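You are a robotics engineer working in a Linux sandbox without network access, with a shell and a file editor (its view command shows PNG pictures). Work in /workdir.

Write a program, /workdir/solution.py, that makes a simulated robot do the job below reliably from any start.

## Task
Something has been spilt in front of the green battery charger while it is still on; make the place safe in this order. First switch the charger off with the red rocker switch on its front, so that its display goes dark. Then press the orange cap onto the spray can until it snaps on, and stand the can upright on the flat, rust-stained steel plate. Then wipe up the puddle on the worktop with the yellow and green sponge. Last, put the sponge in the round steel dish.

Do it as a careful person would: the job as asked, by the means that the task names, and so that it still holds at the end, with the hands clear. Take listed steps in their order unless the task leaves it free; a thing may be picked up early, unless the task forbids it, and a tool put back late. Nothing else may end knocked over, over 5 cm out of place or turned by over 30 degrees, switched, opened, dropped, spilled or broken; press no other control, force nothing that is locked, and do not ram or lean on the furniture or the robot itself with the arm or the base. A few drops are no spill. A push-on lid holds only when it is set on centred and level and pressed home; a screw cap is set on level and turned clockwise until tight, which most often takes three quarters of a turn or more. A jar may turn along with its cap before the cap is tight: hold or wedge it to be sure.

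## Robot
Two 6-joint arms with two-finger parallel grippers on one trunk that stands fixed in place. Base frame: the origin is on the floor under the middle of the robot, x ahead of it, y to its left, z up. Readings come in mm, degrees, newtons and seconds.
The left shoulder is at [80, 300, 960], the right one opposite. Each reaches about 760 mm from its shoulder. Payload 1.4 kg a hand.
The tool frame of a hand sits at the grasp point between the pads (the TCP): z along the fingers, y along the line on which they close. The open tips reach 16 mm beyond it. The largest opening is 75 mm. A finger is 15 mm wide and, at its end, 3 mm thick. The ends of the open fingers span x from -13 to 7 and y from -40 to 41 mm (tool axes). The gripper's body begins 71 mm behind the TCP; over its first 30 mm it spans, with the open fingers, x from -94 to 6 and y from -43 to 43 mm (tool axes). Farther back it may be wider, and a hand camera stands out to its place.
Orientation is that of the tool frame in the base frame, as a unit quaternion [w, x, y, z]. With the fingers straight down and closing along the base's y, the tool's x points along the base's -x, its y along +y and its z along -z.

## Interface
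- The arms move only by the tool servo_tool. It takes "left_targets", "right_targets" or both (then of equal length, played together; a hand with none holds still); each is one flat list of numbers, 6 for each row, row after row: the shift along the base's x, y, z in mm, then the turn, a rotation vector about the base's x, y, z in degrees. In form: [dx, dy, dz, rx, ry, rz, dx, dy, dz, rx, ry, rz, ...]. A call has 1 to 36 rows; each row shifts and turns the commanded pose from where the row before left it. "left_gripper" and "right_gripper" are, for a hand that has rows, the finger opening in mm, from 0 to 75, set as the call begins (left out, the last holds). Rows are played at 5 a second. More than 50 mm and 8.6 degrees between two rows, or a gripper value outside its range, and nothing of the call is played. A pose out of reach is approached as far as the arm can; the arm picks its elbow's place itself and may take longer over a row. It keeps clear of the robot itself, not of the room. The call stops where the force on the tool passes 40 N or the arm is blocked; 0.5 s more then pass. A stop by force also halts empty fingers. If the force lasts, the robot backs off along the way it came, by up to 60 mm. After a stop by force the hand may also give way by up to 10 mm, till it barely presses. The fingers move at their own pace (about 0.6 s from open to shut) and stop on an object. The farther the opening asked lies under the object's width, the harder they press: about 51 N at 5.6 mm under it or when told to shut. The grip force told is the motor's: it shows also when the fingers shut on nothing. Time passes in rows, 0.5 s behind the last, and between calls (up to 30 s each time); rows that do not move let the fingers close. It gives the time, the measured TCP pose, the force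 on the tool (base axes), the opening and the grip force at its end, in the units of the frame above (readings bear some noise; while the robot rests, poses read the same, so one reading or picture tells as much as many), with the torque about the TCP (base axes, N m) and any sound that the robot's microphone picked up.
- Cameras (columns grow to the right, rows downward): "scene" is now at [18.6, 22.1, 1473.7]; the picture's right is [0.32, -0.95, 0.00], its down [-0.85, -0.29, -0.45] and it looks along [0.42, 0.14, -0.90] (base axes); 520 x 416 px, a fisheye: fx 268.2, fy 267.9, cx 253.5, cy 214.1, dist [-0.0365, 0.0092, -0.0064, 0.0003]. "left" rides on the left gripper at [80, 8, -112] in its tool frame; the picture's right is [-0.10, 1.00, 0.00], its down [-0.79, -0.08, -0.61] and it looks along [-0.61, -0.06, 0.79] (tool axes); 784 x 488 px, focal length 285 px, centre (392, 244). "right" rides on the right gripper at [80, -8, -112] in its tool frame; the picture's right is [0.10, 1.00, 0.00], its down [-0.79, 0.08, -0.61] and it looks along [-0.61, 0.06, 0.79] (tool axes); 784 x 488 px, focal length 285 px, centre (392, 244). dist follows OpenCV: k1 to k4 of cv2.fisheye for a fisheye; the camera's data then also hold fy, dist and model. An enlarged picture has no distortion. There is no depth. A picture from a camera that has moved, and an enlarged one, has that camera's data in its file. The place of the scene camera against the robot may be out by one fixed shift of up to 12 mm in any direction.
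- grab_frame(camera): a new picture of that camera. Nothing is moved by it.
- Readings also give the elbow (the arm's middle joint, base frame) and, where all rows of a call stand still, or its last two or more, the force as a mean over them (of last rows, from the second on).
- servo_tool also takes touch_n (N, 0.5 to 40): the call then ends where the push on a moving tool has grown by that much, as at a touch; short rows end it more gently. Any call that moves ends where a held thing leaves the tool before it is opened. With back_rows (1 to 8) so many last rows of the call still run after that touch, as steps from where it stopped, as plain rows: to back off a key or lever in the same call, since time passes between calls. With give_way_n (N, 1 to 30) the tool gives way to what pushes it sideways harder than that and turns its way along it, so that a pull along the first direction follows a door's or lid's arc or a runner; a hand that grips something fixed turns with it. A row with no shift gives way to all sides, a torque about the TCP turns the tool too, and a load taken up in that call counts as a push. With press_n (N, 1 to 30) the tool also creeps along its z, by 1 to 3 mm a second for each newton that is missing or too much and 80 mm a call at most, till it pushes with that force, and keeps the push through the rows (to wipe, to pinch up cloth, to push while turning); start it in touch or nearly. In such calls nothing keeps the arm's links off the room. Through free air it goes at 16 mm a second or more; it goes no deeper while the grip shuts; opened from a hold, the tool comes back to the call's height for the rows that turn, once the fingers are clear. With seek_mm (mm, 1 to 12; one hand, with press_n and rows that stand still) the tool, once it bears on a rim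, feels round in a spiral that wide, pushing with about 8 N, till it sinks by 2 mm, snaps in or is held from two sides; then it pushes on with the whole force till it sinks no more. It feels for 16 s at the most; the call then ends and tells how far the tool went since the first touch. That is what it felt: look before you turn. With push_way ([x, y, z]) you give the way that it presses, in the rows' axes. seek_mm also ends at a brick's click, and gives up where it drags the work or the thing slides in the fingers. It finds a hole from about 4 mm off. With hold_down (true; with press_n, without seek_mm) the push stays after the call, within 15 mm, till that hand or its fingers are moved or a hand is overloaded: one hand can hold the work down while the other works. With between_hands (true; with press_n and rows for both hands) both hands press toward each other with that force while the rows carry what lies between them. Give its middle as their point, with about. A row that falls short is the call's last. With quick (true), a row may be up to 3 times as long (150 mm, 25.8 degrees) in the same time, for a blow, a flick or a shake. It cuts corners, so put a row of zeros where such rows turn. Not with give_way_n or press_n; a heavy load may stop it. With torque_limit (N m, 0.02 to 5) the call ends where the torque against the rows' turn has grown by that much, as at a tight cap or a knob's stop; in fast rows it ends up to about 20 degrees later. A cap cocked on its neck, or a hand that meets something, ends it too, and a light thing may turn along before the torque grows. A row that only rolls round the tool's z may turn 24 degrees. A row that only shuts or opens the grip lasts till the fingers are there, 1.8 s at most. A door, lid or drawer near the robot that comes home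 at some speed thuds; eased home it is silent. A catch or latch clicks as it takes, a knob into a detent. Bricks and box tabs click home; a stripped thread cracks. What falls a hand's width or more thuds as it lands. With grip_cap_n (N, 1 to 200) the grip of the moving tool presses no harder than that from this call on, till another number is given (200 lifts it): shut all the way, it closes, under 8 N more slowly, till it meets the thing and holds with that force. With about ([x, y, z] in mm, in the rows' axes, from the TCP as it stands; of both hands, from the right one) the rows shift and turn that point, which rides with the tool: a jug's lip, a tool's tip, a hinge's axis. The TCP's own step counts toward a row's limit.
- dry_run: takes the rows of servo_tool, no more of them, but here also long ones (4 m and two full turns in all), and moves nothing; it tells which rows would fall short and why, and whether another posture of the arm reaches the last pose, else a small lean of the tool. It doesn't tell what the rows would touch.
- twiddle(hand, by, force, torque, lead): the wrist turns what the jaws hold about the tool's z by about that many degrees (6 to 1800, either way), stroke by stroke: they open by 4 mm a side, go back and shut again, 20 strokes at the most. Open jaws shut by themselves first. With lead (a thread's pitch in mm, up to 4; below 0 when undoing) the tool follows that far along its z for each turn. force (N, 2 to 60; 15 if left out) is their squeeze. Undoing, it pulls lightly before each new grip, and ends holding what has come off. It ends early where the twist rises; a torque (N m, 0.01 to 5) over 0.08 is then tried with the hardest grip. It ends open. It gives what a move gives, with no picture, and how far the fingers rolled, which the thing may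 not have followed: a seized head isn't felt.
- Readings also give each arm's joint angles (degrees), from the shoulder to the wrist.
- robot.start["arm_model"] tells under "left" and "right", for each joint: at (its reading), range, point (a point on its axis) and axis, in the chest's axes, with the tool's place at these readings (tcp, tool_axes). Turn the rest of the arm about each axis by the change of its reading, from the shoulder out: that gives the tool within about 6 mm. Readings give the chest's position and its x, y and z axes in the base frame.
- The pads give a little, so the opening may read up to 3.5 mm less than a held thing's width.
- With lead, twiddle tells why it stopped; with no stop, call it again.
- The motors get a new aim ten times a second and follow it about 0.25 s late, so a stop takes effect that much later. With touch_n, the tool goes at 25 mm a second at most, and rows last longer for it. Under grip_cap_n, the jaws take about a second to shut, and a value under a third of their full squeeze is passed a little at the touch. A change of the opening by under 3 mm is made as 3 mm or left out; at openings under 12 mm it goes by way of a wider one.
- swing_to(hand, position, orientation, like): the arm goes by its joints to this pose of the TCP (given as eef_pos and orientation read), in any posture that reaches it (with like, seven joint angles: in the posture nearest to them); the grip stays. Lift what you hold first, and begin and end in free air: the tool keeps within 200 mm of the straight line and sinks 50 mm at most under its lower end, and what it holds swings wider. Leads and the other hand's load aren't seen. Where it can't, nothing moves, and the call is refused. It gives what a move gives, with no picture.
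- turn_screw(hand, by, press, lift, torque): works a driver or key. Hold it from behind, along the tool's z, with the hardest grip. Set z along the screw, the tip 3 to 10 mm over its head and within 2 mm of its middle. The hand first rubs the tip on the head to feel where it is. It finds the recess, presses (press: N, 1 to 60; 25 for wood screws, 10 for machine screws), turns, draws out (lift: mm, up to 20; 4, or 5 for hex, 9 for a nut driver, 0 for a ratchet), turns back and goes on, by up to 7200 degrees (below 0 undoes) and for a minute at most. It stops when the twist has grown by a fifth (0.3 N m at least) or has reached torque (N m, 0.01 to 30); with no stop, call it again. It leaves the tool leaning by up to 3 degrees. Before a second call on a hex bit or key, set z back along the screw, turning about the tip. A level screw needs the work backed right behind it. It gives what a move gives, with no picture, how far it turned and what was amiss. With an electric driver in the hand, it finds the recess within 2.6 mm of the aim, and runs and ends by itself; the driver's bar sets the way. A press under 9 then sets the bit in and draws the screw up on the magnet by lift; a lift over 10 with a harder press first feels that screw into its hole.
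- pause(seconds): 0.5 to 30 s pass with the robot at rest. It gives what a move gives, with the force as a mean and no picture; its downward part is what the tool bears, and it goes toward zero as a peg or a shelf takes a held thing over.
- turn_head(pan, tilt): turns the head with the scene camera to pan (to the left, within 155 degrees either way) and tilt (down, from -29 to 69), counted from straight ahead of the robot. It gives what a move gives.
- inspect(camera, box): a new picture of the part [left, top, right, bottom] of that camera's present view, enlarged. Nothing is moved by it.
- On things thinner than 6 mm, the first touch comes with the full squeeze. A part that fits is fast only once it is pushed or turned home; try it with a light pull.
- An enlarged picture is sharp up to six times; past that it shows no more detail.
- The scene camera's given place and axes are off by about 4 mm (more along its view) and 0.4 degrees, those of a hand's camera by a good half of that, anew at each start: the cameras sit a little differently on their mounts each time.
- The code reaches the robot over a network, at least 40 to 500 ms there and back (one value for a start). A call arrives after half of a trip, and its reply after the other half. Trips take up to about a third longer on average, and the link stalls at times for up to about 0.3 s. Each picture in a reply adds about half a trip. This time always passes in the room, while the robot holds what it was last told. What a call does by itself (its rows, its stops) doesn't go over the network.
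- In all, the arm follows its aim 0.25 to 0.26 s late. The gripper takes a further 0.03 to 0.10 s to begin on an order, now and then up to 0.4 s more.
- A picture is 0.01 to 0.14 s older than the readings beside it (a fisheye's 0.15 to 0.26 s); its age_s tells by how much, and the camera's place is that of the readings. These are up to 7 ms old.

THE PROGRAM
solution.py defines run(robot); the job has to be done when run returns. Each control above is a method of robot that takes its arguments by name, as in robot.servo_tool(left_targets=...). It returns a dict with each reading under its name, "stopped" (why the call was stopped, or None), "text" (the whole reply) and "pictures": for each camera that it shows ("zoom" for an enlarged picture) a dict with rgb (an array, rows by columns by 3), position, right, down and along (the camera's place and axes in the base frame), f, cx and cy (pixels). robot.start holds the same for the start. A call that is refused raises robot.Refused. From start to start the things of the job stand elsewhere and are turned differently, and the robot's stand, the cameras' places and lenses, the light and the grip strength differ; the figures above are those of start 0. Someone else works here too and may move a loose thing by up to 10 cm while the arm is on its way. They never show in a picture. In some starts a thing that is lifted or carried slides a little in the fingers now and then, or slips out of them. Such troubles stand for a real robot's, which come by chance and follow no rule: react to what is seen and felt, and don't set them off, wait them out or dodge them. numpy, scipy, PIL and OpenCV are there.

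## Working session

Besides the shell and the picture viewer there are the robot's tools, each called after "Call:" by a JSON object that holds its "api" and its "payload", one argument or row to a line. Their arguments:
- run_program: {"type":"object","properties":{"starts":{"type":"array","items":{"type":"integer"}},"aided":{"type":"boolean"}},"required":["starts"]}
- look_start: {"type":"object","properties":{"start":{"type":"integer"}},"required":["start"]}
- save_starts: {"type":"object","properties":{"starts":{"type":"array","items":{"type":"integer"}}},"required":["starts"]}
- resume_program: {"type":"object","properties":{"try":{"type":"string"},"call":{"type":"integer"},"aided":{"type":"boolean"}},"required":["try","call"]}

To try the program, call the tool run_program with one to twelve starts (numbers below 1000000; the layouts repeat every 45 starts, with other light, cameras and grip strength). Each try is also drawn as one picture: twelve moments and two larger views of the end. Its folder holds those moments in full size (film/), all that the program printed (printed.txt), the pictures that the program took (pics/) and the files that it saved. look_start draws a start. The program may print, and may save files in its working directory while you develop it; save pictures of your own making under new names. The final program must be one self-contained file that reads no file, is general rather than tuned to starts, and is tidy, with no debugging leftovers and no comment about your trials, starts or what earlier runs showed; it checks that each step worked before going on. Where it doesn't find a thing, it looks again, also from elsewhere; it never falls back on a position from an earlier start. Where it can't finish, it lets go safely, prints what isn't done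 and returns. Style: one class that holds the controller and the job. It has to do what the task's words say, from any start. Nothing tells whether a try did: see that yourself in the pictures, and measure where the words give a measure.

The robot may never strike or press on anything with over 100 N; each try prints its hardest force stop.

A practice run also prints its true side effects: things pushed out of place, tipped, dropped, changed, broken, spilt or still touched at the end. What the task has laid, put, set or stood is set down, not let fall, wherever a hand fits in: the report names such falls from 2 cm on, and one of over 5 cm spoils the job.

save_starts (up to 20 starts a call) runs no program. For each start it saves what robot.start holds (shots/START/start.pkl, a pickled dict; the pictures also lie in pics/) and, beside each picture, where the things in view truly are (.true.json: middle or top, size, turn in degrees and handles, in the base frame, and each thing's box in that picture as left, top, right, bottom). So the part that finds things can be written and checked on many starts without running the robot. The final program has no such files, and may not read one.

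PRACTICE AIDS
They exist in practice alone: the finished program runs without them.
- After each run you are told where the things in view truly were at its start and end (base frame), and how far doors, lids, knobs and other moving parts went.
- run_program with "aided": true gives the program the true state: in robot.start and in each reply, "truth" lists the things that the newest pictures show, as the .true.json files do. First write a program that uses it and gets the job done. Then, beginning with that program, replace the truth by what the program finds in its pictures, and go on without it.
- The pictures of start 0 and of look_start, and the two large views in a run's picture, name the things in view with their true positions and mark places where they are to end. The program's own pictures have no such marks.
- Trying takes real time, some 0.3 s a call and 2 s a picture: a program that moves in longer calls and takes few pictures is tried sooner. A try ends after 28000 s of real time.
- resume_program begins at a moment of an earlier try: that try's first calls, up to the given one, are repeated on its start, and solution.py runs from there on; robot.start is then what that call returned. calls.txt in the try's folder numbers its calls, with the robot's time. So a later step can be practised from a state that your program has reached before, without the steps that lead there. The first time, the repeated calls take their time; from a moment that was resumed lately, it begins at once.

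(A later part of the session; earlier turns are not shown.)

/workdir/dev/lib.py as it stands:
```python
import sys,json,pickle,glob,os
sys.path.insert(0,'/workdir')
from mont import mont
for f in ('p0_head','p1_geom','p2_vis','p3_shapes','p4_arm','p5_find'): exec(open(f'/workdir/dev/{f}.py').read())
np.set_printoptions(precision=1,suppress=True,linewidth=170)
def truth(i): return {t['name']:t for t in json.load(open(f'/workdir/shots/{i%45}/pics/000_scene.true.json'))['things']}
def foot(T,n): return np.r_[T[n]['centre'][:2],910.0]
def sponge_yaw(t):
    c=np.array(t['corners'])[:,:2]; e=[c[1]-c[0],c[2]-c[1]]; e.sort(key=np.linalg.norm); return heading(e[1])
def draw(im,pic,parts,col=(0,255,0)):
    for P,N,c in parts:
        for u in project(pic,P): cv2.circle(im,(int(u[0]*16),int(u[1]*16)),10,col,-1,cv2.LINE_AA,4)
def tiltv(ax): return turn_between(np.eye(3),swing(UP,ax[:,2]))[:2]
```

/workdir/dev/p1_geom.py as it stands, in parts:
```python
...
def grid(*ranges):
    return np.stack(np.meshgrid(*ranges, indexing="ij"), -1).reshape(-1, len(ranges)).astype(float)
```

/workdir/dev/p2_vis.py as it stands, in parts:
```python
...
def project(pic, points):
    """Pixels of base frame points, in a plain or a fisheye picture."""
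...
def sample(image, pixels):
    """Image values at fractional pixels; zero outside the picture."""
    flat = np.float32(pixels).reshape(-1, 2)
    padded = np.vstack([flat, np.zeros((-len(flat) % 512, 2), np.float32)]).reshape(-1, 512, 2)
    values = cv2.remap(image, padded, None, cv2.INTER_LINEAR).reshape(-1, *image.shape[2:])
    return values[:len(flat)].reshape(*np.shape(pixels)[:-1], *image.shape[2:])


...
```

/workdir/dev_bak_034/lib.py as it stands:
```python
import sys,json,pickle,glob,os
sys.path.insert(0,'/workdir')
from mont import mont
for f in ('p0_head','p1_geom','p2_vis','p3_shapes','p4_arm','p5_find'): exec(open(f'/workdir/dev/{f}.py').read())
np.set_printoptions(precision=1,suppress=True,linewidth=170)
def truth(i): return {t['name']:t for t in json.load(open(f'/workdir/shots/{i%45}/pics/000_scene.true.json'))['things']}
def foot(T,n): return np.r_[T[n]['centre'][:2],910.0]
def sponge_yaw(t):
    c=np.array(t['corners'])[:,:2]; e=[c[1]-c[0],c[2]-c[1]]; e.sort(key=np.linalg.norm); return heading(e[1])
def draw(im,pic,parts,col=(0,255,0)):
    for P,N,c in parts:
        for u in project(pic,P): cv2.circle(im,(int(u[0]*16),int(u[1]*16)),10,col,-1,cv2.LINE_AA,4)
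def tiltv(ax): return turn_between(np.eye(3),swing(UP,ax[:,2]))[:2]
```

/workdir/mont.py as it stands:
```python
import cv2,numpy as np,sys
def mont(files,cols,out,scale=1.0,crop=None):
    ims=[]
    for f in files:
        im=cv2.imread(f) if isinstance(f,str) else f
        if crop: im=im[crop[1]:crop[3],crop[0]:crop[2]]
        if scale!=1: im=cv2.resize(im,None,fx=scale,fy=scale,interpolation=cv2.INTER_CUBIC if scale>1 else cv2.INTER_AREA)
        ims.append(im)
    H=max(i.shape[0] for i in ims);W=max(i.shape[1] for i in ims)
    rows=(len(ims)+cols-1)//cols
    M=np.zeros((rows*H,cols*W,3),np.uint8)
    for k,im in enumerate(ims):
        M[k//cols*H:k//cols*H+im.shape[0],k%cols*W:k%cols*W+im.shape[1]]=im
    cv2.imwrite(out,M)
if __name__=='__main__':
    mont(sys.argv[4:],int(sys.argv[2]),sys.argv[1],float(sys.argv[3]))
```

Call:
{"api": "save_starts", "payload": {
  "starts": [2080,2081,2082,2083,2084,2085,2086,2087,2088,2089,2090,2091,2092,2093,2094,2095,2096,2097,2098,2099]
}}

```text
shots/2080: start.pkl, pics/000_scene.true.json, pics/000_right.true.json, pics/000_left.true.json
shots/2081: start.pkl, pics/000_scene.true.json, pics/000_right.true.json, pics/000_left.true.json
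shots/2082: start.pkl, pics/000_scene.true.json, pics/000_right.true.json, pics/000_left.true.json
shots/2083: start.pkl, pics/000_scene.true.json, pics/000_right.true.json, pics/000_left.true.json
shots/2084: start.pkl, pics/000_scene.true.json, pics/000_right.true.json, pics/000_left.true.json
shots/2085: start.pkl, pics/000_scene.true.json, pics/000_right.true.json, pics/000_left.true.json
shots/2086: start.pkl, pics/000_scene.true.json, pics/000_right.true.json, pics/000_left.true.json
shots/2087: start.pkl, pics/000_scene.true.json, pics/000_right.true.json, pics/000_left.true.json
shots/2088: start.pkl, pics/000_scene.true.json, pics/000_right.true.json, pics/000_left.true.json
shots/2089: start.pkl, pics/000_scene.true.json, pics/000_right.true.json, pics/000_left.true.json
shots/2090: start.pkl, pics/000_scene.true.json, pics/000_right.true.json, pics/000_left.true.json
shots/2091: start.pkl, pics/000_scene.true.json, pics/000_right.true.json, pics/000_left.true.json
shots/2092: start.pkl, pics/000_scene.true.json, pics/000_right.true.json, pics/000_left.true.json
shots/2093: start.pkl, pics/000_scene.true.json, pics/000_right.true.json, pics/000_left.true.json
shots/2094: start.pkl, pics/000_scene.true.json, pics/000_right.true.json, pics/000_left.true.json
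shots/2095: start.pkl, pics/000_scene.true.json, pics/000_right.true.json, pics/000_left.true.json
shots/2096: start.pkl, pics/000_scene.true.json, pics/000_right.true.json, pics/000_left.true.json
shots/2097: start.pkl, pics/000_scene.true.json, pics/000_right.true.json, pics/000_left.true.json
shots/2098: start.pkl, pics/000_scene.true.json, pics/000_right.true.json, pics/000_left.true.json
shots/2099: start.pkl, pics/000_scene.true.json, pics/000_right.true.json, pics/000_left.true.json
```

```bash
cd /workdir && cat > dev/an43.py <<'E'
exec(open('dev/lib.py').read())
rows=[]
for d in glob.glob('shots/*'):
    i=int(d.split('/')[1]); s=pickle.load(open(d+'/start.pkl','rb')); p=s['pictures']['scene']
    im=np.float32(p['rgb'])/255; T=truth(i); sw=np.array(T['charger switch']['centre'])
    P=sw*[1,1,0]+[0,0,910]+grid(np.arange(-190,-140,5),np.arange(-200,-100,5),[0])
    S=sample(im,project(p,P)); w=np.median(S,0)
    h=[]
    for c in ('left','right'):
        m=np.float32(s['pictures'][c]['rgb']).reshape(-1,3).mean(0)/255; h+=[np.log(m[0]/m[2]),m.mean()]
    rows.append((np.log(w[0]/w[2]),np.log(w[1]/np.sqrt(w[0]*w[2])),w.max(),S.std(0).mean(),*h,i))
a=np.array(rows); np.set_printoptions(precision=2); print(len(a))
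for k in range(4):
    o=np.argsort(a[:,k]); print(k,'low',[(int(a[j,-1]),round(a[j,k],2)) for j in o[:6]],'high',[(int(a[j,-1]),round(a[j,k],2)) for j in o[-8:]])
for k in range(4,8): print(np.percentile(a[:,k],[0,5,50,95,100]))
E
python3 dev/an43.py | sed 's/np.float64//g'
```

```text
160
0 low [(31, (-0.05)), (2044, (-0.04)), (2018, (-0.04)), (2045, (-0.03)), (28, (-0.02)), (2017, (-0.01))] high [(27, (0.15)), (2008, (0.15)), (19, (0.16)), (2016, (0.17)), (58, (0.17)), (57, (0.18)), (55, (0.22)), (2024, (0.26))]
1 low [(34, (-0.0)), (55, (0.0)), (2071, (0.01)), (39, (0.01)), (2055, (0.01)), (2024, (0.01))] high [(2021, (0.04)), (37, (0.04)), (2046, (0.05)), (2085, (0.05)), (15, (0.05)), (2003, (0.05)), (27, (0.06)), (0, (0.06))]
2 low [(2046, (0.42)), (2047, (0.43)), (2001, (0.46)), (2073, (0.46)), (2091, (0.48)), (31, (0.48))] high [(2033, (0.65)), (2030, (0.65)), (19, (0.65)), (2015, (0.66)), (55, (0.66)), (17, (0.66)), (2090, (0.67)), (2031, (0.67))]
3 low [(2037, (0.0)), (2030, (0.01)), (2060, (0.01)), (50, (0.01)), (5, (0.01)), (2011, (0.01))] high [(2055, (0.03)), (33, (0.03)), (2050, (0.03)), (2008, (0.03)), (2061, (0.03)), (36, (0.03)), (2053, (0.03)), (2098, (0.04))]
[0.36 0.43 0.52 0.64 0.76]
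[0.28 0.32 0.36 0.42 0.48]
[0.33 0.37 0.46 0.56 0.65]
[0.23 0.33 0.39 0.45 0.51]
```

```bash
cd /workdir && cat dev/build.sh && cat dev/p2_vis.py && cat dev/lib.py && cat dev/an42.py
```

```text
#!/bin/bash
cd /workdir/dev; cat p0_head.py p1_geom.py p2_vis.py p3_shapes.py p4_arm.py p5_find.py p6_job.py "$@" > ../solution.py; python3 -m pyflakes ../solution.py 2>/dev/null; python3 -c "exec(open('../solution.py').read())"
# ---------------------------------------------------------------- pictures

def project(pic, points):
    """Pixels of base frame points, in a plain or a fisheye picture."""
    seen = (np.asarray(points, float) - pic["position"]) @ np.array([pic["right"], pic["down"], pic["along"]]).T
    scale = 1 / np.maximum(seen[..., 2], 1.0)
    if pic.get("model") == "fisheye":
        across = np.maximum(np.hypot(seen[..., 0], seen[..., 1]), 1e-9)
        angle = np.arctan2(across, seen[..., 2])
        scale = angle * np.polyval([*pic["dist"][::-1], 1.0], angle ** 2) / across
    return seen[..., :2] * scale[..., None] * [pic["f"], pic.get("fy", pic["f"])] + [pic["cx"] - 0.5, pic["cy"] - 0.5]


def rays(pic, pixels):
    flat = (np.asarray(pixels, float) - [pic["cx"] - 0.5, pic["cy"] - 0.5]) / pic["f"]
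    return unit(flat @ np.array([pic["right"], pic["down"]]) + pic["along"])


def at_height(pic, pixels, height):
    """Where the rays of these pixels meet a level plane."""
    way = rays(pic, pixels)
    return pic["position"] + way * ((height - pic["position"][2]) / way[..., 2:])


def carried(pic, rotation, shift):
    """The same picture, with its camera's pose told in another frame."""
    return dict(pic, position=rotation @ pic["position"] + shift,
                **{way: rotation @ pic[way] for way in ("right", "down", "along")})


def sample(image, pixels):
    """Image values at fractional pixels; zero outside the picture."""
    flat = np.float32(pixels).reshape(-1, 2)
    padded = np.vstack([flat, np.zeros((-len(flat) % 512, 2), np.float32)]).reshape(-1, 512, 2)
    values = cv2.remap(image, padded, None, cv2.INTER_LINEAR).reshape(-1, *image.shape[2:])
    return values[:len(flat)].reshape(*np.shape(pixels)[:-1], *image.shape[2:])


def in_picture(pic, pixels, margin=0.0):
    size = np.array(pic["rgb"].shape[1::-1])
    return np.all((pixels >= margin) & (pixels <= size - 1 - margin), -1)


def develop(pic):
    """Adds a white-balanced image and soft masks of the job's colours to a picture."""
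    image = cv2.GaussianBlur(np.float32(pic["rgb"]) / 255, (0, 0), 0.9)
    top, bottom = image.max(2), image.min(2)
    pale = (top - bottom < 0.2 * top) & (top > 0.35) & (top < 0.97)
    if pale.mean() > 0.03:
        white = np.median(image[pale], 0)
        image = image * np.float32(white.mean() / white)
    hue, saturation, value = cv2.split(cv2.cvtColor(image, cv2.COLOR_RGB2HSV))
    masks = {}
    for name, (middle, spread, least) in COLOURS.items():
        masks[name] = np.float32(np.clip((spread - np.abs(wrap(hue - middle))) / (0.3 * spread), 0, 1)
                                 * np.clip((saturation - least) / min(least, 0.12), 0, 1)
                                 * np.clip((value - 0.06) / 0.06, 0, 1))
    masks["sponge"] = np.minimum(masks["green"] + masks["yellow"], 1)
    masks["rust"] *= np.clip((0.62 - saturation) / 0.08, 0, 1)
    masks["plate"] = np.minimum(masks["steel"] * (saturation < 0.3) + masks["rust"], 1)
    masks["plate"] *= np.clip((value - 0.15) / 0.1, 0, 1)
    masks["glow"] *= np.clip((value - 0.45) / 0.1, 0, 1)
    masks["red"] = np.maximum(masks["red"], masks["glow"])
    return dict(pic, image=image, value=value, saturation=saturation, **masks)


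def blobs(mask, least):
    """Pixel lists of the patches of a soft mask, the largest first."""
    count, labels, stats, _ = cv2.connectedComponentsWithStats(np.uint8(mask > 0.5))
    order = sorted(range(1, count), key=lambda k: -stats[k, cv2.CC_STAT_AREA])
    return [np.argwhere(labels == k)[:, ::-1] for k in order if stats[k, cv2.CC_STAT_AREA] >= least]


def edge_points(pic, line, colour, middle, spacing=1.5):
    """Evenly spaced points on a 3D polyline, with picture normals that point away from a middle."""
    along = np.r_[0, np.cumsum(np.linalg.norm(np.diff(project(pic, line), axis=0), axis=1))]
    step = spacing * pic["f"] / np.linalg.norm(line[0] - pic["position"])
    marks = np.arange(step / 2, max(along[-1], step), step)
    points, ahead = (np.stack([np.interp(marks + d, along, line[:, k]) for k in range(3)], 1) for d in (0, 0.01))
    pixels = project(pic, points)
    normals = unit(project(pic, ahead) - pixels) @ [[0, 1], [-1, 0]]
    normals *= np.sign(np.sum(normals * (pixels - project(pic, middle))))
    return points, normals, colour


def hull_edge(pic, points, colour):
    corners = cv2.convexHull(np.float32(project(pic, points)), returnPoints=False)[:, 0]
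    return edge_points(pic, points[np.r_[corners, corners[0]]], colour, points.mean(0))


def cap_outline(pic, place, axes):
    return [hull_edge(pic, place + CAP_SHAPE @ axes.T, "orange")]


def rocker_outline(pic, place, axes):
    return [hull_edge(pic, place + ROCKER_SHAPE @ axes.T, "red")]


def charger_outline(pic, place, axes):
    return [hull_edge(pic, place + CHARGER_SHAPE @ axes.T, "teal")]


def charger_side_outline(pic, place, axes):
    return [hull_edge(pic, place + CHARGER_SHAPE[CHARGER_SHAPE[:, 1] > 100] @ axes.T, "teal")]


def plate_outline(pic, place, axes):
    return [hull_edge(pic, place + PLATE_SHAPE @ axes.T, "plate")]


def sponge_outline(pic, place, axes):
    return [hull_edge(pic, place + SPONGE_SHAPE @ axes.T, "sponge"),
            hull_edge(pic, place + SPONGE_SHAPE[SPONGE_SHAPE[:, 2] >= SPONGE_SEAM] @ axes.T, "green")]


def can_outline(pic, place, axes):
    """The upper edge of the label's orange band and the can's flanks."""
    eye = (pic["position"] - place) @ axes
    facing, half = heading(eye), np.degrees(np.arccos(CAN_RADIUS / max(np.hypot(eye[0], eye[1]), 40)))

    def edge(angles, heights, colour, inner):
        line = np.array([CAN_RADIUS * level(facing + a) + h * UP for a, h in np.broadcast(angles, heights)])
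        return edge_points(pic, place + line @ axes.T, colour, place + axes @ (CAN_RADIUS * level(facing) + inner * UP))

    parts = [edge(np.linspace(-0.8, 0.8, 25) * half, BAND_TOP, "orange", 60)]
    for side in (-half, half):
        parts.append(edge(side, [BAND_TOP - 2, BAND_TOP - 11], "orange", BAND_TOP - 6))
        parts.append(edge(side, [BAND_TOP - 13, 6], None, 60))
    return parts


def capped_can_outline(pic, place, axes):
    """The can with its cap's flanks and, as far as they show from that distance, the cap's lower edge and top."""
    (points, normals, colour), *parts = can_outline(pic, place, axes)
    distance = apart(pic["position"], place)
    if distance < 330:
        parts += [(points, normals, colour), (points + (CAP_SEAT - BAND_TOP) * axes[:, 2], -normals, colour)]
    points, normals, colour = cap_outline(pic, place + CAP_SEAT * axes[:, 2], axes)[0]
    height = (points - place) @ axes[:, 2] - CAP_SEAT
    shown = (height > 2) & ((height < 22) | (distance > 218))
    return parts + [(points[shown], normals[shown], colour)]


def best_shift(pic, parts, shifts, gap):
    """The shift that best puts each edge on a contrast, with its colour, if it has one, inside it only."""
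    score, window = np.zeros(len(shifts)), (int(gap) | 1,) * 2
    for points, normals, colour in parts:
        layer = cv2.blur(pic[colour or "value"], window)
        pixels, step = project(pic, points[::2] + shifts[:, None]), gap * normals[::2]
        if colour:
            gain = sample(layer, pixels - step) - sample(layer, pixels + step)
        else:
            contrast = np.abs(sample(layer, pixels - step / 2) - sample(layer, pixels + step / 2))
            gain = 0.12 * np.minimum(contrast / 0.15, 1)
        score += np.sum(gain * in_picture(pic, pixels, gap), 1)
    return shifts[np.argmax(score)]


def find_edges(pic, points, normals, colour, reach):
    """How far along each normal the picture's edge lies, in pixels, and how sure that is."""
    offsets = np.arange(-np.ceil(reach) - 4, np.ceil(reach) + 5)
    pixels = project(pic, points)[:, None] + offsets[:, None] * normals[:, None]
    strip = sample(pic["image"], pixels)
    change = strip[:, 2:] - strip[:, :-2]
    if colour in ("orange", "red"):
        change = 1.5 * change - 1.25 * change.mean(2, keepdims=True)
    contrast = np.linalg.norm(change, axis=2) / (0.25 + strip[:, 1:-1].max(2))
    before, peak, after = contrast[:, 2:-4], contrast[:, 3:-3], contrast[:, 4:-2]
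    score = np.minimum(peak / 0.08, 1 + peak) * ((peak >= before) & (peak > after) & (peak > 0.025))
    if colour:
        mask = sample(pic[colour], pixels)
        score = score * np.clip(mask[:, :-8] - mask[:, 8:], 0, 1)
    score = score * np.exp(-0.5 * (offsets[4:-4] / reach) ** 2) * in_picture(pic, pixels[:, 4:-4], 4)
    best = np.arange(len(points)), np.argmax(score, 1)
    fine = 0.5 * (before[best] - after[best]) / np.minimum(before[best] - 2 * peak[best] + after[best], -1e-6)
    return offsets[4:-4][best[1]] + np.clip(fine, -1, 1), np.minimum(score[best], 1) * (1 if colour else 0.2)


def fit(pic, outline, place, axes, shifts, slack):
    """Fits a thing's outline to a picture, beginning with the best of some shifts.

    slack tells how free each of its three shifts (mm) and turns (degrees) is. An edge without
    a colour counts by its direction only, as print that runs along it may be taken for it.
    Gives the place, the axes and the share of the coloured edges that the picture bears out.
    """
    pixel = pic["f"] / np.linalg.norm(place - pic["position"])
    place = place + best_shift(pic, outline(pic, place, axes), shifts, 2.5 * pixel)
    moved, share = np.zeros(6), 0.0
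    for millimetres in (5, 5, 4, 3, 2, 1.5, 1, 1):
        reach = max(millimetres * pixel, 2.5)
        parts = outline(pic, place, axes)
        points, normals = (np.vstack([part[k] for part in parts]) for k in (0, 1))
        misses, sure = (np.hstack(column) for column in zip(*(find_edges(pic, *part, reach) for part in parts)))
        pixels = project(pic, points)
        nudges = [*np.eye(3), *(np.radians(np.cross(axis, points - place)) for axis in np.eye(3))]
        slopes = np.stack([np.sum((project(pic, points + 0.1 * n) - pixels) * normals, 1) / 0.1 for n in nudges], 1)
        plain = np.repeat(np.diag([part[2] is None for part in parts]), [len(part[0]) for part in parts], 0)
        slopes, prior = np.c_[slopes, pixel * plain], np.diag(1 / np.square([*slack, *[2] * len(parts)]))
        step = np.zeros(len(prior))
        for _ in range(4):
            weights = sure / (1 + ((misses - slopes @ step) / (0.35 * reach)) ** 2) ** 2 / (0.6 * pixel) ** 2
            step = np.linalg.solve(slopes.T @ (weights[:, None] * slopes) + prior,
                                   slopes.T @ (weights * misses) - prior[:, :6] @ moved)
        place, axes, moved = place + step[:3], turn(step[3:6]) @ axes, moved + step[:6]
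        share = np.mean(((np.abs(misses - slopes @ step) < max(pixel, 1.5)) & (sure > 0.15))[~plain.any(1)])
    return place, axes, float(share)


import sys,json,pickle,glob,os
sys.path.insert(0,'/workdir')
from mont import mont
for f in ('p0_head','p1_geom','p2_vis','p3_shapes','p4_arm','p5_find'): exec(open(f'/workdir/dev/{f}.py').read())
np.set_printoptions(precision=1,suppress=True,linewidth=170)
def truth(i): return {t['name']:t for t in json.load(open(f'/workdir/shots/{i%45}/pics/000_scene.true.json'))['things']}
def foot(T,n): return np.r_[T[n]['centre'][:2],910.0]
def sponge_yaw(t):
    c=np.array(t['corners'])[:,:2]; e=[c[1]-c[0],c[2]-c[1]]; e.sort(key=np.linalg.norm); return heading(e[1])
def draw(im,pic,parts,col=(0,255,0)):
    for P,N,c in parts:
        for u in project(pic,P): cv2.circle(im,(int(u[0]*16),int(u[1]*16)),10,col,-1,cv2.LINE_AA,4)
def tiltv(ax): return turn_between(np.eye(3),swing(UP,ax[:,2]))[:2]
exec(open('dev/lib.py').read())
rows=[]
for d in sorted(glob.glob('runs/03[1-9]_start*')+glob.glob('runs/028_start*')):
    try: p=pickle.load(open(d+'/sc01.pkl','rb'))
    except OSError: continue
    im=cv2.GaussianBlur(np.float32(p['rgb'])/255,(0,0),0.9); T=truth(int(d.split('start')[1])); sw=np.array(T['charger switch']['centre'])
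    P=sw*[1,1,0]+[0,0,910]+grid(np.arange(-190,-140,5),np.arange(-200,-100,5),[0])
    w=np.median(sample(im,project(p,P)),0)
    out=[]
    for k in (1,2,3):
        p=pickle.load(open(d+f'/sc0{k}.pkl','rb')); im=cv2.GaussianBlur(np.float32(p['rgb'])/255,(0,0),0.9)
        top,bot=im.max(2),im.min(2); pale=(top-bot<0.2*top)&(top>0.35)&(top<0.97); wh=np.median(im[pale],0) if pale.any() else np.ones(3)
        out+=[pale.mean(),np.log(wh[0]/wh[2])-np.log(w[0]/w[2])]
    rows.append((np.log(w[0]/w[2]),np.log(w[1]/np.sqrt(w[0]*w[2])),w.max(),*out,d))
rows.sort()
np.set_printoptions(precision=2)
for r in rows[:6]+rows[-14:]: print(np.array(r[:-1]),r[-1])
a=np.array([r[:3] for r in rows]); print(len(a),a.mean(0),a.std(0),a.min(0),a.max(0))
```

```bash
cd /workdir && cat dev/p0_head.py dev/p1_geom.py dev/p3_shapes.py
```

```text
"""Switches the charger off, caps the spray can and stands it on the plate, wipes up the puddle and stows the sponge.

The scene camera finds the things. Close to each, the hand's own camera corrects the hand's pose. The arms are
soft, so a force is exerted by commanding the pose to which the joints would give way under it.
"""
import contextlib
import re

import cv2
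import numpy as np
from scipy.ndimage import uniform_filter1d
from scipy.spatial.transform import Rotation

UP = np.array([0.0, 0.0, 1.0])
SIDE = {"left": 1.0, "right": -1.0}
HEAD_POSES = (0, 45), (20, 35), (-20, 35)

# From the wrist to the shoulder: N m per radian, and the degrees by which friction makes a joint trail.
JOINT_STIFFNESS = np.array([10, 10, 10, 80, 80, 80])
JOINT_LAG = np.array([0.25, 0.3, 0.45, 0.45, 0.4, 0.18])
BIAS_LIMIT = np.array([16, 16, 20, 3, 3, 3])

# The things' sizes in mm; heights count from the worktop.
WORKTOP = 910.0
CAP_RADIUS, CAP_HEIGHT, CAP_GRIP, CAP_SEAT = 32.0, 45.5, 29.0, 130.5
CAN_RADIUS, CAN_HEIGHT, BAND_TOP = 32.1, 162.0, 126.0
CAN_GRIP, CAN_LIFT, CAN_WEIGHT = 114.0, 27.0, 1.8
CHARGER_SIZE, ROCKER_PLACE = (150.0, 220.0, 132.0), np.array([-85.0, -60.0, 69.0])
PLATE_SIZE = (150.0, 110.0, 12.0)
SPONGE_SIZE, SPONGE_SEAM, SPONGE_GRIP = (94.0, 64.0, 32.0), 25.0, 21.0
DISH_RADIUS, DISH_HEIGHT, DISH_FLOOR = 74.0, 42.0, 14.0

# Hue, its spread and the least saturation of each colour.
COLOURS = {"orange": (22, 12, 0.5), "red": (-2, 16, 0.4), "teal": (168, 26, 0.18),
           "green": (132, 42, 0.055), "yellow": (51, 16, 0.33), "wood": (29, 16, 0.45),
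           "rust": (6, 20, 0.18), "steel": (225, 70, 0.035), "glow": (-10, 22, 0.15)}

# ---------------------------------------------------------------- geometry

def unit(v):
    v = np.asarray(v, float)
    return v / np.maximum(np.linalg.norm(v, axis=-1, keepdims=True), 1e-9)


def turn(vector):
    """Rotation matrix of a rotation vector in degrees."""
    return Rotation.from_rotvec(vector, degrees=True).as_matrix()


def turn_between(old, new):
    """Rotation vector, in degrees, that takes one set of axes to another."""
    return Rotation.from_matrix(new @ old.T).as_rotvec(degrees=True)


def step_between(old, new):
    """The shift and the turn from one pose to another, as one row."""
    return np.r_[new[0] - old[0], turn_between(old[1], new[1])]


def swing(old, new):
    """The least rotation that takes one direction to another."""
    axis = np.cross(unit(old), unit(new))
    return turn(unit(axis) * np.degrees(np.arctan2(np.linalg.norm(axis), unit(old) @ unit(new))))


def heading(v):
    return float(np.degrees(np.arctan2(v[1], v[0])))


def level(angle):
    """Horizontal unit vector with this heading."""
    return np.array([np.cos(np.radians(angle)), np.sin(np.radians(angle)), 0.0])


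def wrap(angle, period=360.0):
    return (angle + period / 2) % period - period / 2


def apart(a, b):
    """Horizontal distance."""
    return float(np.hypot(a[0] - b[0], a[1] - b[1]))


def tool_axes(bearing, lean, roll=0.0):
    """Tool frame whose fingers lean out of straight down towards a bearing."""
    return turn([0, 0, bearing]) @ turn([0, -lean, 0]) @ np.diag([-1.0, 1, -1]) @ turn([0, 0, roll])


def ring(radius, height, count=48):
    angle = np.arange(count) * 2 * np.pi / count
    return np.c_[radius * np.cos(angle), radius * np.sin(angle), np.full(count, float(height))]


def rounded_rectangle(length, width, corner, height):
    arc = ring(corner, height, 24)
    middle = np.sign(ring(1, 0, 24) @ turn([0, 0, 1]).T) * [length / 2 - corner, width / 2 - corner, 0]
    return arc + middle


def grid(*ranges):
    return np.stack(np.meshgrid(*ranges, indexing="ij"), -1).reshape(-1, len(ranges)).astype(float)


CAP_SHAPE = np.vstack([ring(CAP_RADIUS, 0, 72)] + [
    ring(CAP_RADIUS - 4.6 + 4.6 * np.cos(a), CAP_HEIGHT - 4.6 + 4.6 * np.sin(a), 72)
    for a in np.radians([0, 30, 60, 90])])
ROCKER_SHAPE = np.vstack([rounded_rectangle(34, 22, 2, depth)[:, ::-1] for depth in (0, 7)])
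CHARGER_SHAPE = np.vstack([
    rounded_rectangle(CHARGER_SIZE[0] - 2 * inset, CHARGER_SIZE[1] - 2 * inset, 7 - inset, height)
    for inset, height in ((2, 6), (0, 10), (0, CHARGER_SIZE[2] - 5), (4, CHARGER_SIZE[2]))])
PLATE_SHAPE = np.vstack([rounded_rectangle(*PLATE_SIZE[:2], 1, height) for height in (0, PLATE_SIZE[2])])
SPONGE_SHAPE = np.vstack([
    rounded_rectangle(SPONGE_SIZE[0] - 2 * inset, SPONGE_SIZE[1] - 2 * inset, 8.3 - inset, height)
    for inset, height in ((1.8, 0), (0, 1.8), (0, SPONGE_SEAM), (0, 30.4), (1.8, 32.2))])
CAN_SHAPE = np.vstack([ring(CAN_RADIUS, height, 72) for height in np.linspace(0, CAP_SEAT + CAP_HEIGHT, 5)])
DIGITS = ROCKER_PLACE + grid([9], np.arange(60, 132, 2), np.arange(-12, 13, 2))
```

```bash
cd /workdir && cat dev/p4_arm.py dev/p5_find.py
```

```text
# ---------------------------------------------------------------- reach and clearance

def arm_foot(hand):
    return np.array([60.0, 300.0 * SIDE[hand], 960.0])


def arm_posture(hand, places, axes):
    """Wrist, wrist pitch joint and elbow for tool poses, and the room left to the joints' limits."""
    foot = arm_foot(hand)
    wrist = places + axes @ [-44.0, 0.0, -166.4]
    out = unit((wrist - foot) * [1, 1, 0])
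    across, fingers = np.cross(UP, out), axes[..., 2]
    sideways = np.sum(fingers * across, -1, keepdims=True)
    link = unit(fingers - sideways * across)
    pitch_joint, shoulder = wrist - 74 * link, foot + 20 * out
    ahead, above = np.sum((pitch_joint - shoulder) * out, -1), pitch_joint[..., 2] - foot[2]
    span = np.hypot(ahead, above)
    upper = np.arctan2(ahead, above) - np.arccos(np.clip((264 ** 2 + span ** 2 - 252.2 ** 2) / (528 * span), -1, 1))
    elbow = shoulder + 264 * (out * np.sin(upper)[..., None] + UP * np.cos(upper)[..., None])
    forearm = pitch_joint - elbow
    bend = wrap(np.degrees(np.arctan2(np.sum(link * out, -1), link[..., 2])
                           - np.arctan2(np.sum(forearm * out, -1), forearm[..., 2])) - 13.76)
    roll = np.degrees(np.arccos(np.clip(np.sum(np.cross(across, link) * axes[..., 0], -1), -1, 1)))
    room = np.min([516 - span, span - 150, 2 * (88 - np.abs(bend)), 2 * (118 - roll),
                   2 * (80 - np.degrees(np.arcsin(np.abs(sideways[..., 0]).clip(0, 1))))], 0)
    return wrist, pitch_joint, elbow, np.minimum(room, np.linalg.norm((places - foot)[..., :2], axis=-1) - 245)


def arm_joints(hand, place, axes):
    """A point on each joint's axis and the axes, from the wrist to the shoulder."""
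    wrist, pitch_joint, elbow, _ = arm_posture(hand, place, axes)
    out = unit((wrist - arm_foot(hand)) * [1, 1, 0])
    across = np.cross(UP, out)
    return (np.array([wrist, wrist, pitch_joint, elbow, arm_foot(hand) + 20 * out, arm_foot(hand)]),
            np.array([axes[:, 2], np.cross(across, unit(wrist - pitch_joint)), across, across, across, UP]))


def joint_turns(hand, old, new):
    """About how many degrees each joint turns between two near poses."""
    pivots, lines = arm_joints(hand, *old)
    rates = np.c_[np.radians(np.cross(lines, old[0] - pivots)), lines]
    return np.linalg.lstsq(rates.T, step_between(old, new), rcond=1e-3)[0]


def aim_for(hand, place, axes, force, senses):
    """The pose to command so that the soft joints, turning in these senses, hold a pose while it exerts a force."""
    pivots, lines = arm_joints(hand, place, axes)
    torques = np.sum(np.cross(place - pivots, force) * lines, 1) / 1000
    for pivot, line, lead in zip(pivots, lines, np.degrees(torques / JOINT_STIFFNESS) + senses * JOINT_LAG):
        place, axes = pivot + turn(lead * line) @ (place - pivot), turn(lead * line) @ axes
    return place, axes


def hand_spheres(hand, opening):
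    """Rows of x, y, z and radius, in tool axes, that cover the fingers, the body and the camera."""
    spheres = []
    for z, back, thick in ((13, -3, 3), (0, -13, 4), (-15, -21, 8), (-30, -33, 13), (-45, -52, 18), (-60, -88, 22)):
        for x in np.linspace(back + thick / 2, 6 - thick / 2, 2 + int(-back / 25)):
            spheres += [(x, side * (opening + thick) / 2, z, thick / 2) for side in (-1, 1)]
    spheres += [(x, y, z, 10) for x in (-84, -57, -31, -4) for y in (-34, -11, 11, 34) for z in (-80, -95)]
    spheres += [(-44, 0, -125, 36), (-44, 0, -166, 46), (83, 8 * SIDE[hand], -116, 16)]
    spheres += [(x, 5 * SIDE[hand], -122, 7) for x in (0, 15, 30, 45, 60)]
    return np.array(spheres, float)


def solid(middle, height, radius=0.0, size=(0.0, 0.0), yaw=0.0):
    """An upright obstacle on the worktop: a rectangle widened all round by a radius."""
    return np.array([middle[0], middle[1], 0.0]), turn([0, 0, yaw]), np.array(size) / 2, radius, WORKTOP + height


def distance_to(obstacle, points):
    middle, axes, half, radius, top = obstacle
    outside = np.abs(((points - middle) @ axes)[..., :2]) - half
    flat = np.linalg.norm(np.maximum(outside, 0), axis=-1) + np.minimum(outside.max(-1), 0) - radius
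    above = points[..., 2] - top
    return np.hypot(np.maximum(flat, 0), np.maximum(above, 0)) + np.minimum(np.maximum(flat, above), 0)


def in_sight(eye, points, obstacles, margin):
    """Which points no obstacle hides from an eye."""
    free, ways = np.ones(points.shape[:-1], bool), unit(eye - points)
    for obstacle in obstacles:
        near = free & (distance_to(obstacle, points) < 300)
        for length in range(0, 280, 10):
            free[near] = distance_to(obstacle, points[near] + length * ways[near]) > margin
            near &= free
    return free


def clearance(hand, places, axes, spheres, obstacles):
    """For each tool pose, the least gap of the hand and the forearm to the obstacles."""
    wrist, pitch_joint, elbow, _ = arm_posture(hand, places, axes)
    links = [pitch_joint + share * (elbow - pitch_joint) for share in (0, 0.2, 0.4, 0.6)] + [(wrist + pitch_joint) / 2]
    points = np.concatenate([places[:, None] + spheres[:, :3] @ axes.swapaxes(1, 2), np.stack(links, 1)], 1)
    radii = np.r_[spheres[:, 3], np.full(len(links), 42.0)]
    return np.min([np.min(distance_to(obstacle, points) - radii, 1) for obstacle in obstacles], 0)


def between(start, goal, count):
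    """Poses on the straight way from one pose to another, the first left out."""
    share = np.arange(1, count + 1)[:, None] / count
    return start[0] + share * (goal[0] - start[0]), turn(share * turn_between(start[1], goal[1])) @ start[1]


def solids_of(name, place, yaw):
    """The obstacles that stand for a thing."""
    shapes = {"charger": [(CHARGER_SIZE[2] + 3, 0, CHARGER_SIZE[:2]), (174, 8, (0, 120))],
              "can": [(140, 33), (CAN_HEIGHT, 18)], "cap": [(CAP_HEIGHT, 33)],
              "capped can": [(CAP_SEAT + CAP_HEIGHT, 33)],
              "plate": [(PLATE_SIZE[2], 0, PLATE_SIZE[:2])],
              "sponge": [(SPONGE_SIZE[2], 8, np.array(SPONGE_SIZE[:2]) - 16)],
              "dish": [(DISH_HEIGHT, DISH_RADIUS + 1)]}
    return [solid(place, *shape, yaw=yaw) for shape in shapes.get(name, [])]


def parking(hand):
    return np.array([240.0, 520 * SIDE[hand], 1110.0]), tool_axes(50 * SIDE[hand], 55)

# ---------------------------------------------------------------- finding things from above

def pixels_for(pic, area):
    """How many pixels an area in square mm covers at the worktop's distance."""
    return area * (pic["f"] / 850) ** 2


def in_work_area(points):
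    return (points[..., 0] > 330) & (points[..., 0] < 900) & (np.abs(points[..., 1]) < 620)


def standing(pic, colour, area, height):
    """For each patch of a colour in the work area, its points put at a height over the worktop."""
    patches = [at_height(pic, blob, WORKTOP + height) - height * UP
               for blob in blobs(pic[colour], pixels_for(pic, area))]
    return [patch for patch in patches if in_work_area(patch.mean(0))][:6]


def fit_standing(pic, outline, place, yaw=0.0, span=20, turns=0.01):
    steps, slack = np.arange(-span, span + 1, 2.5), (20, 20, 3, 0.01, 0.01, turns)
    found, axes, share = fit(pic, outline, place, turn([0, 0, yaw]), grid(steps, steps, [0]), slack)
    return at_height(pic, project(pic, found), place[2]), axes, share * (abs(found[2] - place[2]) < 35)


def coverage(pic, colour, points):
    return float(np.mean(sample(pic[colour], project(pic, points))))


def best_of(fits, least):
    """The best borne out of some fits that lie in the work area, if it is good enough."""
    return max((found for found in fits if found[2] >= least and in_work_area(found[0])),
               key=lambda found: found[2], default=None)


def spot_cap(pic, outline=cap_outline, height=0.0):
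    patches = standing(pic, "orange", 1200, height + CAP_HEIGHT / 2)
    fits, inside = [fit_standing(pic, outline, patch.mean(0)) for patch in patches], height * UP + 0.9 * CAP_SHAPE
    return best_of([found for found in fits if coverage(pic, "orange", found[0] + inside) > 0.8], 0.6)


def spot_capped_can(pic):
    return spot_cap(pic, capped_can_outline, CAP_SEAT)


def spot_can(pic):
    fits = []
    for patch in standing(pic, "orange", 120, BAND_TOP - 8):
        back = unit((patch.mean(0) - pic["position"]) * [1, 1, 0])
        found = fit_standing(pic, can_outline, patch.mean(0) + 20 * back, span=30)
        front = found[0] - CAN_RADIUS * back
        dome, belly = (np.linspace(*ends, 12)[:, None] * UP + front for ends in ((134, 150), (30, 85)))
        if coverage(pic, "orange", dome) < 0.3 and coverage(pic, "orange", belly) < 0.5:
            fits.append(found)
    return best_of(fits, 0.5)


def spot_charger(pic):
    fits = [fit_standing(pic, charger_outline, np.median(patch, 0), span=40, turns=15)
            for patch in standing(pic, "teal", 5000, CHARGER_SIZE[2])]
    return best_of(fits, 0.25)


def spot_sponge(pic):
    fits = []
    for patch in standing(pic, "green", 1500, SPONGE_SIZE[2]):
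        middle, size, angle = cv2.minAreaRect(np.float32(patch[:, :2]))
        yaw = angle + 90 * (size[1] > size[0])
        fits.append(fit_standing(pic, sponge_outline, np.array([*middle, WORKTOP]), yaw, turns=15))
    return best_of(fits, 0.55)


def from_above(pic, layer, height, cell):
    """A layer of the picture as a map of a level plane, and the map's points."""
    ahead, aside = np.arange(330, 900, cell), np.arange(-640, 640, cell)
    points = grid(ahead, aside, [WORKTOP + height]).reshape(len(ahead), len(aside), 3)
    pixels = project(pic, points)
    return sample(pic[layer], pixels), points, in_picture(pic, pixels, 3)


def spot_plate(pic):
    """The plate is the rectangle of its size that is best filled with steel and rust, with none round it."""
    metal, points, _ = from_above(pic, "plate", PLATE_SIZE[2], 3.0)
    rust = cv2.morphologyEx(from_above(pic, "rust", PLATE_SIZE[2], 3.0)[0], cv2.MORPH_OPEN, np.ones((3, 3)))
    stained = np.minimum(cv2.blur(rust, (33, 33)) / 0.04, 1)
    cells, guesses = 3 * grid(np.arange(-37, 38), np.arange(-37, 38), [0]), []
    for yaw in range(-90, 90, 6):
        beyond = np.max(np.abs(cells @ turn([0, 0, yaw]))[:, :2] - np.array(PLATE_SIZE[:2]) / 2, 1).reshape(75, 75)
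        border, margin = (beyond < 0) & (beyond > -25), (beyond > 3) & (beyond < 18)
        votes = stained * cv2.filter2D(metal, -1, np.float32(border / border.sum() - margin / margin.sum()))
        best = np.unravel_index(np.argmax(votes), votes.shape)
        guesses.append((float(votes[best]), yaw, points[best] - PLATE_SIZE[2] * UP))
    vote, yaw, place = max(guesses, key=lambda guess: guess[0])
    place, axes, share = fit_standing(pic, plate_outline, place, yaw, span=5, turns=5)
    return best_of([(place, axes, (vote + share) / 2)], 0.35)


def circle_votes(pic, radius, height):
    """For each point of the worktop, the share of a circle over it along which there is an edge."""
    value, points, seen = from_above(pic, "value", height, 1.5)
    seen = np.uint8(seen & (from_above(pic, "sponge", height, 1.5)[0] < 0.5))
    slope = [cv2.Sobel(np.log(value + 0.05), cv2.CV_32F, *way) / 8 for way in ((0, 1), (1, 0))]
    strength = np.hypot(*slope) + 1e-6
    weight = np.minimum(strength / 0.04, 1) * cv2.erode(seen, np.ones((5, 5))) / strength ** 2
    x, y = np.mgrid[-55:56, -55:56] * 1.5
    rim = np.exp(-0.5 * ((np.hypot(x, y) - radius) / 1.5) ** 2) / np.maximum(x * x + y * y, 1)
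    rim /= np.sum(rim * (x * x + y * y))
    pairs = (slope[0] ** 2 - slope[1] ** 2, x * x - y * y), (2 * slope[0] * slope[1], 2 * x * y)
    return sum(cv2.filter2D(np.float32(weight * a), -1, np.float32(rim * b), borderType=cv2.BORDER_CONSTANT)
               for a, b in pairs), points - height * UP


def spot_dish(pic):
    """The dish is the one place with edges all round the circles of its rim and its floor, and grey metal inside."""
    rim, points = circle_votes(pic, DISH_RADIUS, DISH_HEIGHT)
    votes = 0.55 * rim + 0.45 * circle_votes(pic, DISH_RADIUS - 8.5, DISH_FLOOR - 4)[0]
    best = np.unravel_index(np.argmax(rim * (votes > 0.9 * votes.max())), votes.shape)
    inside = points[best] + ring(30, DISH_HEIGHT)
    if coverage(pic, "saturation", inside) > 0.3 and coverage(pic, "sponge", inside) < 0.2:
        return None
    return best_of([(points[best], np.eye(3), float(votes[best]))], 0.43)


def spot_edge(pic):
    """How far ahead the worktop begins: where the wooden front gives way to the pale top."""
    wood, points, seen = from_above(pic, "wood", 0, 2.0)
    wood = cv2.blur(wood, (1, 9))
    drop = (wood[:-10] - wood[10:]) * seen[:-10] * seen[10:] * (points[:-10, :, 0] < 600)
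    drop = drop.sum(1) / max(seen.sum(1).max(), 1)
    return float(points[np.argmax(drop) + 5, 0, 0]) if drop.max() > 0.3 else None


def wet_points(pic, obstacles):
    """The patches of the worktop, as lists of points, that are bluer than the dry top round them."""
    image, points, free = from_above(pic, "image", 0, 1.5)
    free[free] = in_sight(pic["position"], points[free], obstacles, 8)
    red, green, blue = np.log(cv2.blur(image, (3, 3)) + 0.02).transpose(2, 0, 1)
    free &= np.abs(green - np.median(green[free])) < 0.6
    bluer, greener = (tint - np.median(tint[free]) for tint in ((green + blue) / 2 - red, green - red))
    wet = np.float32(free & (bluer > 0.07) & (greener > 0.04))
    return [points[blob[:, 1], blob[:, 0]] for blob in blobs(cv2.morphologyEx(wet, cv2.MORPH_OPEN, np.ones((2, 2))), 8)]
```

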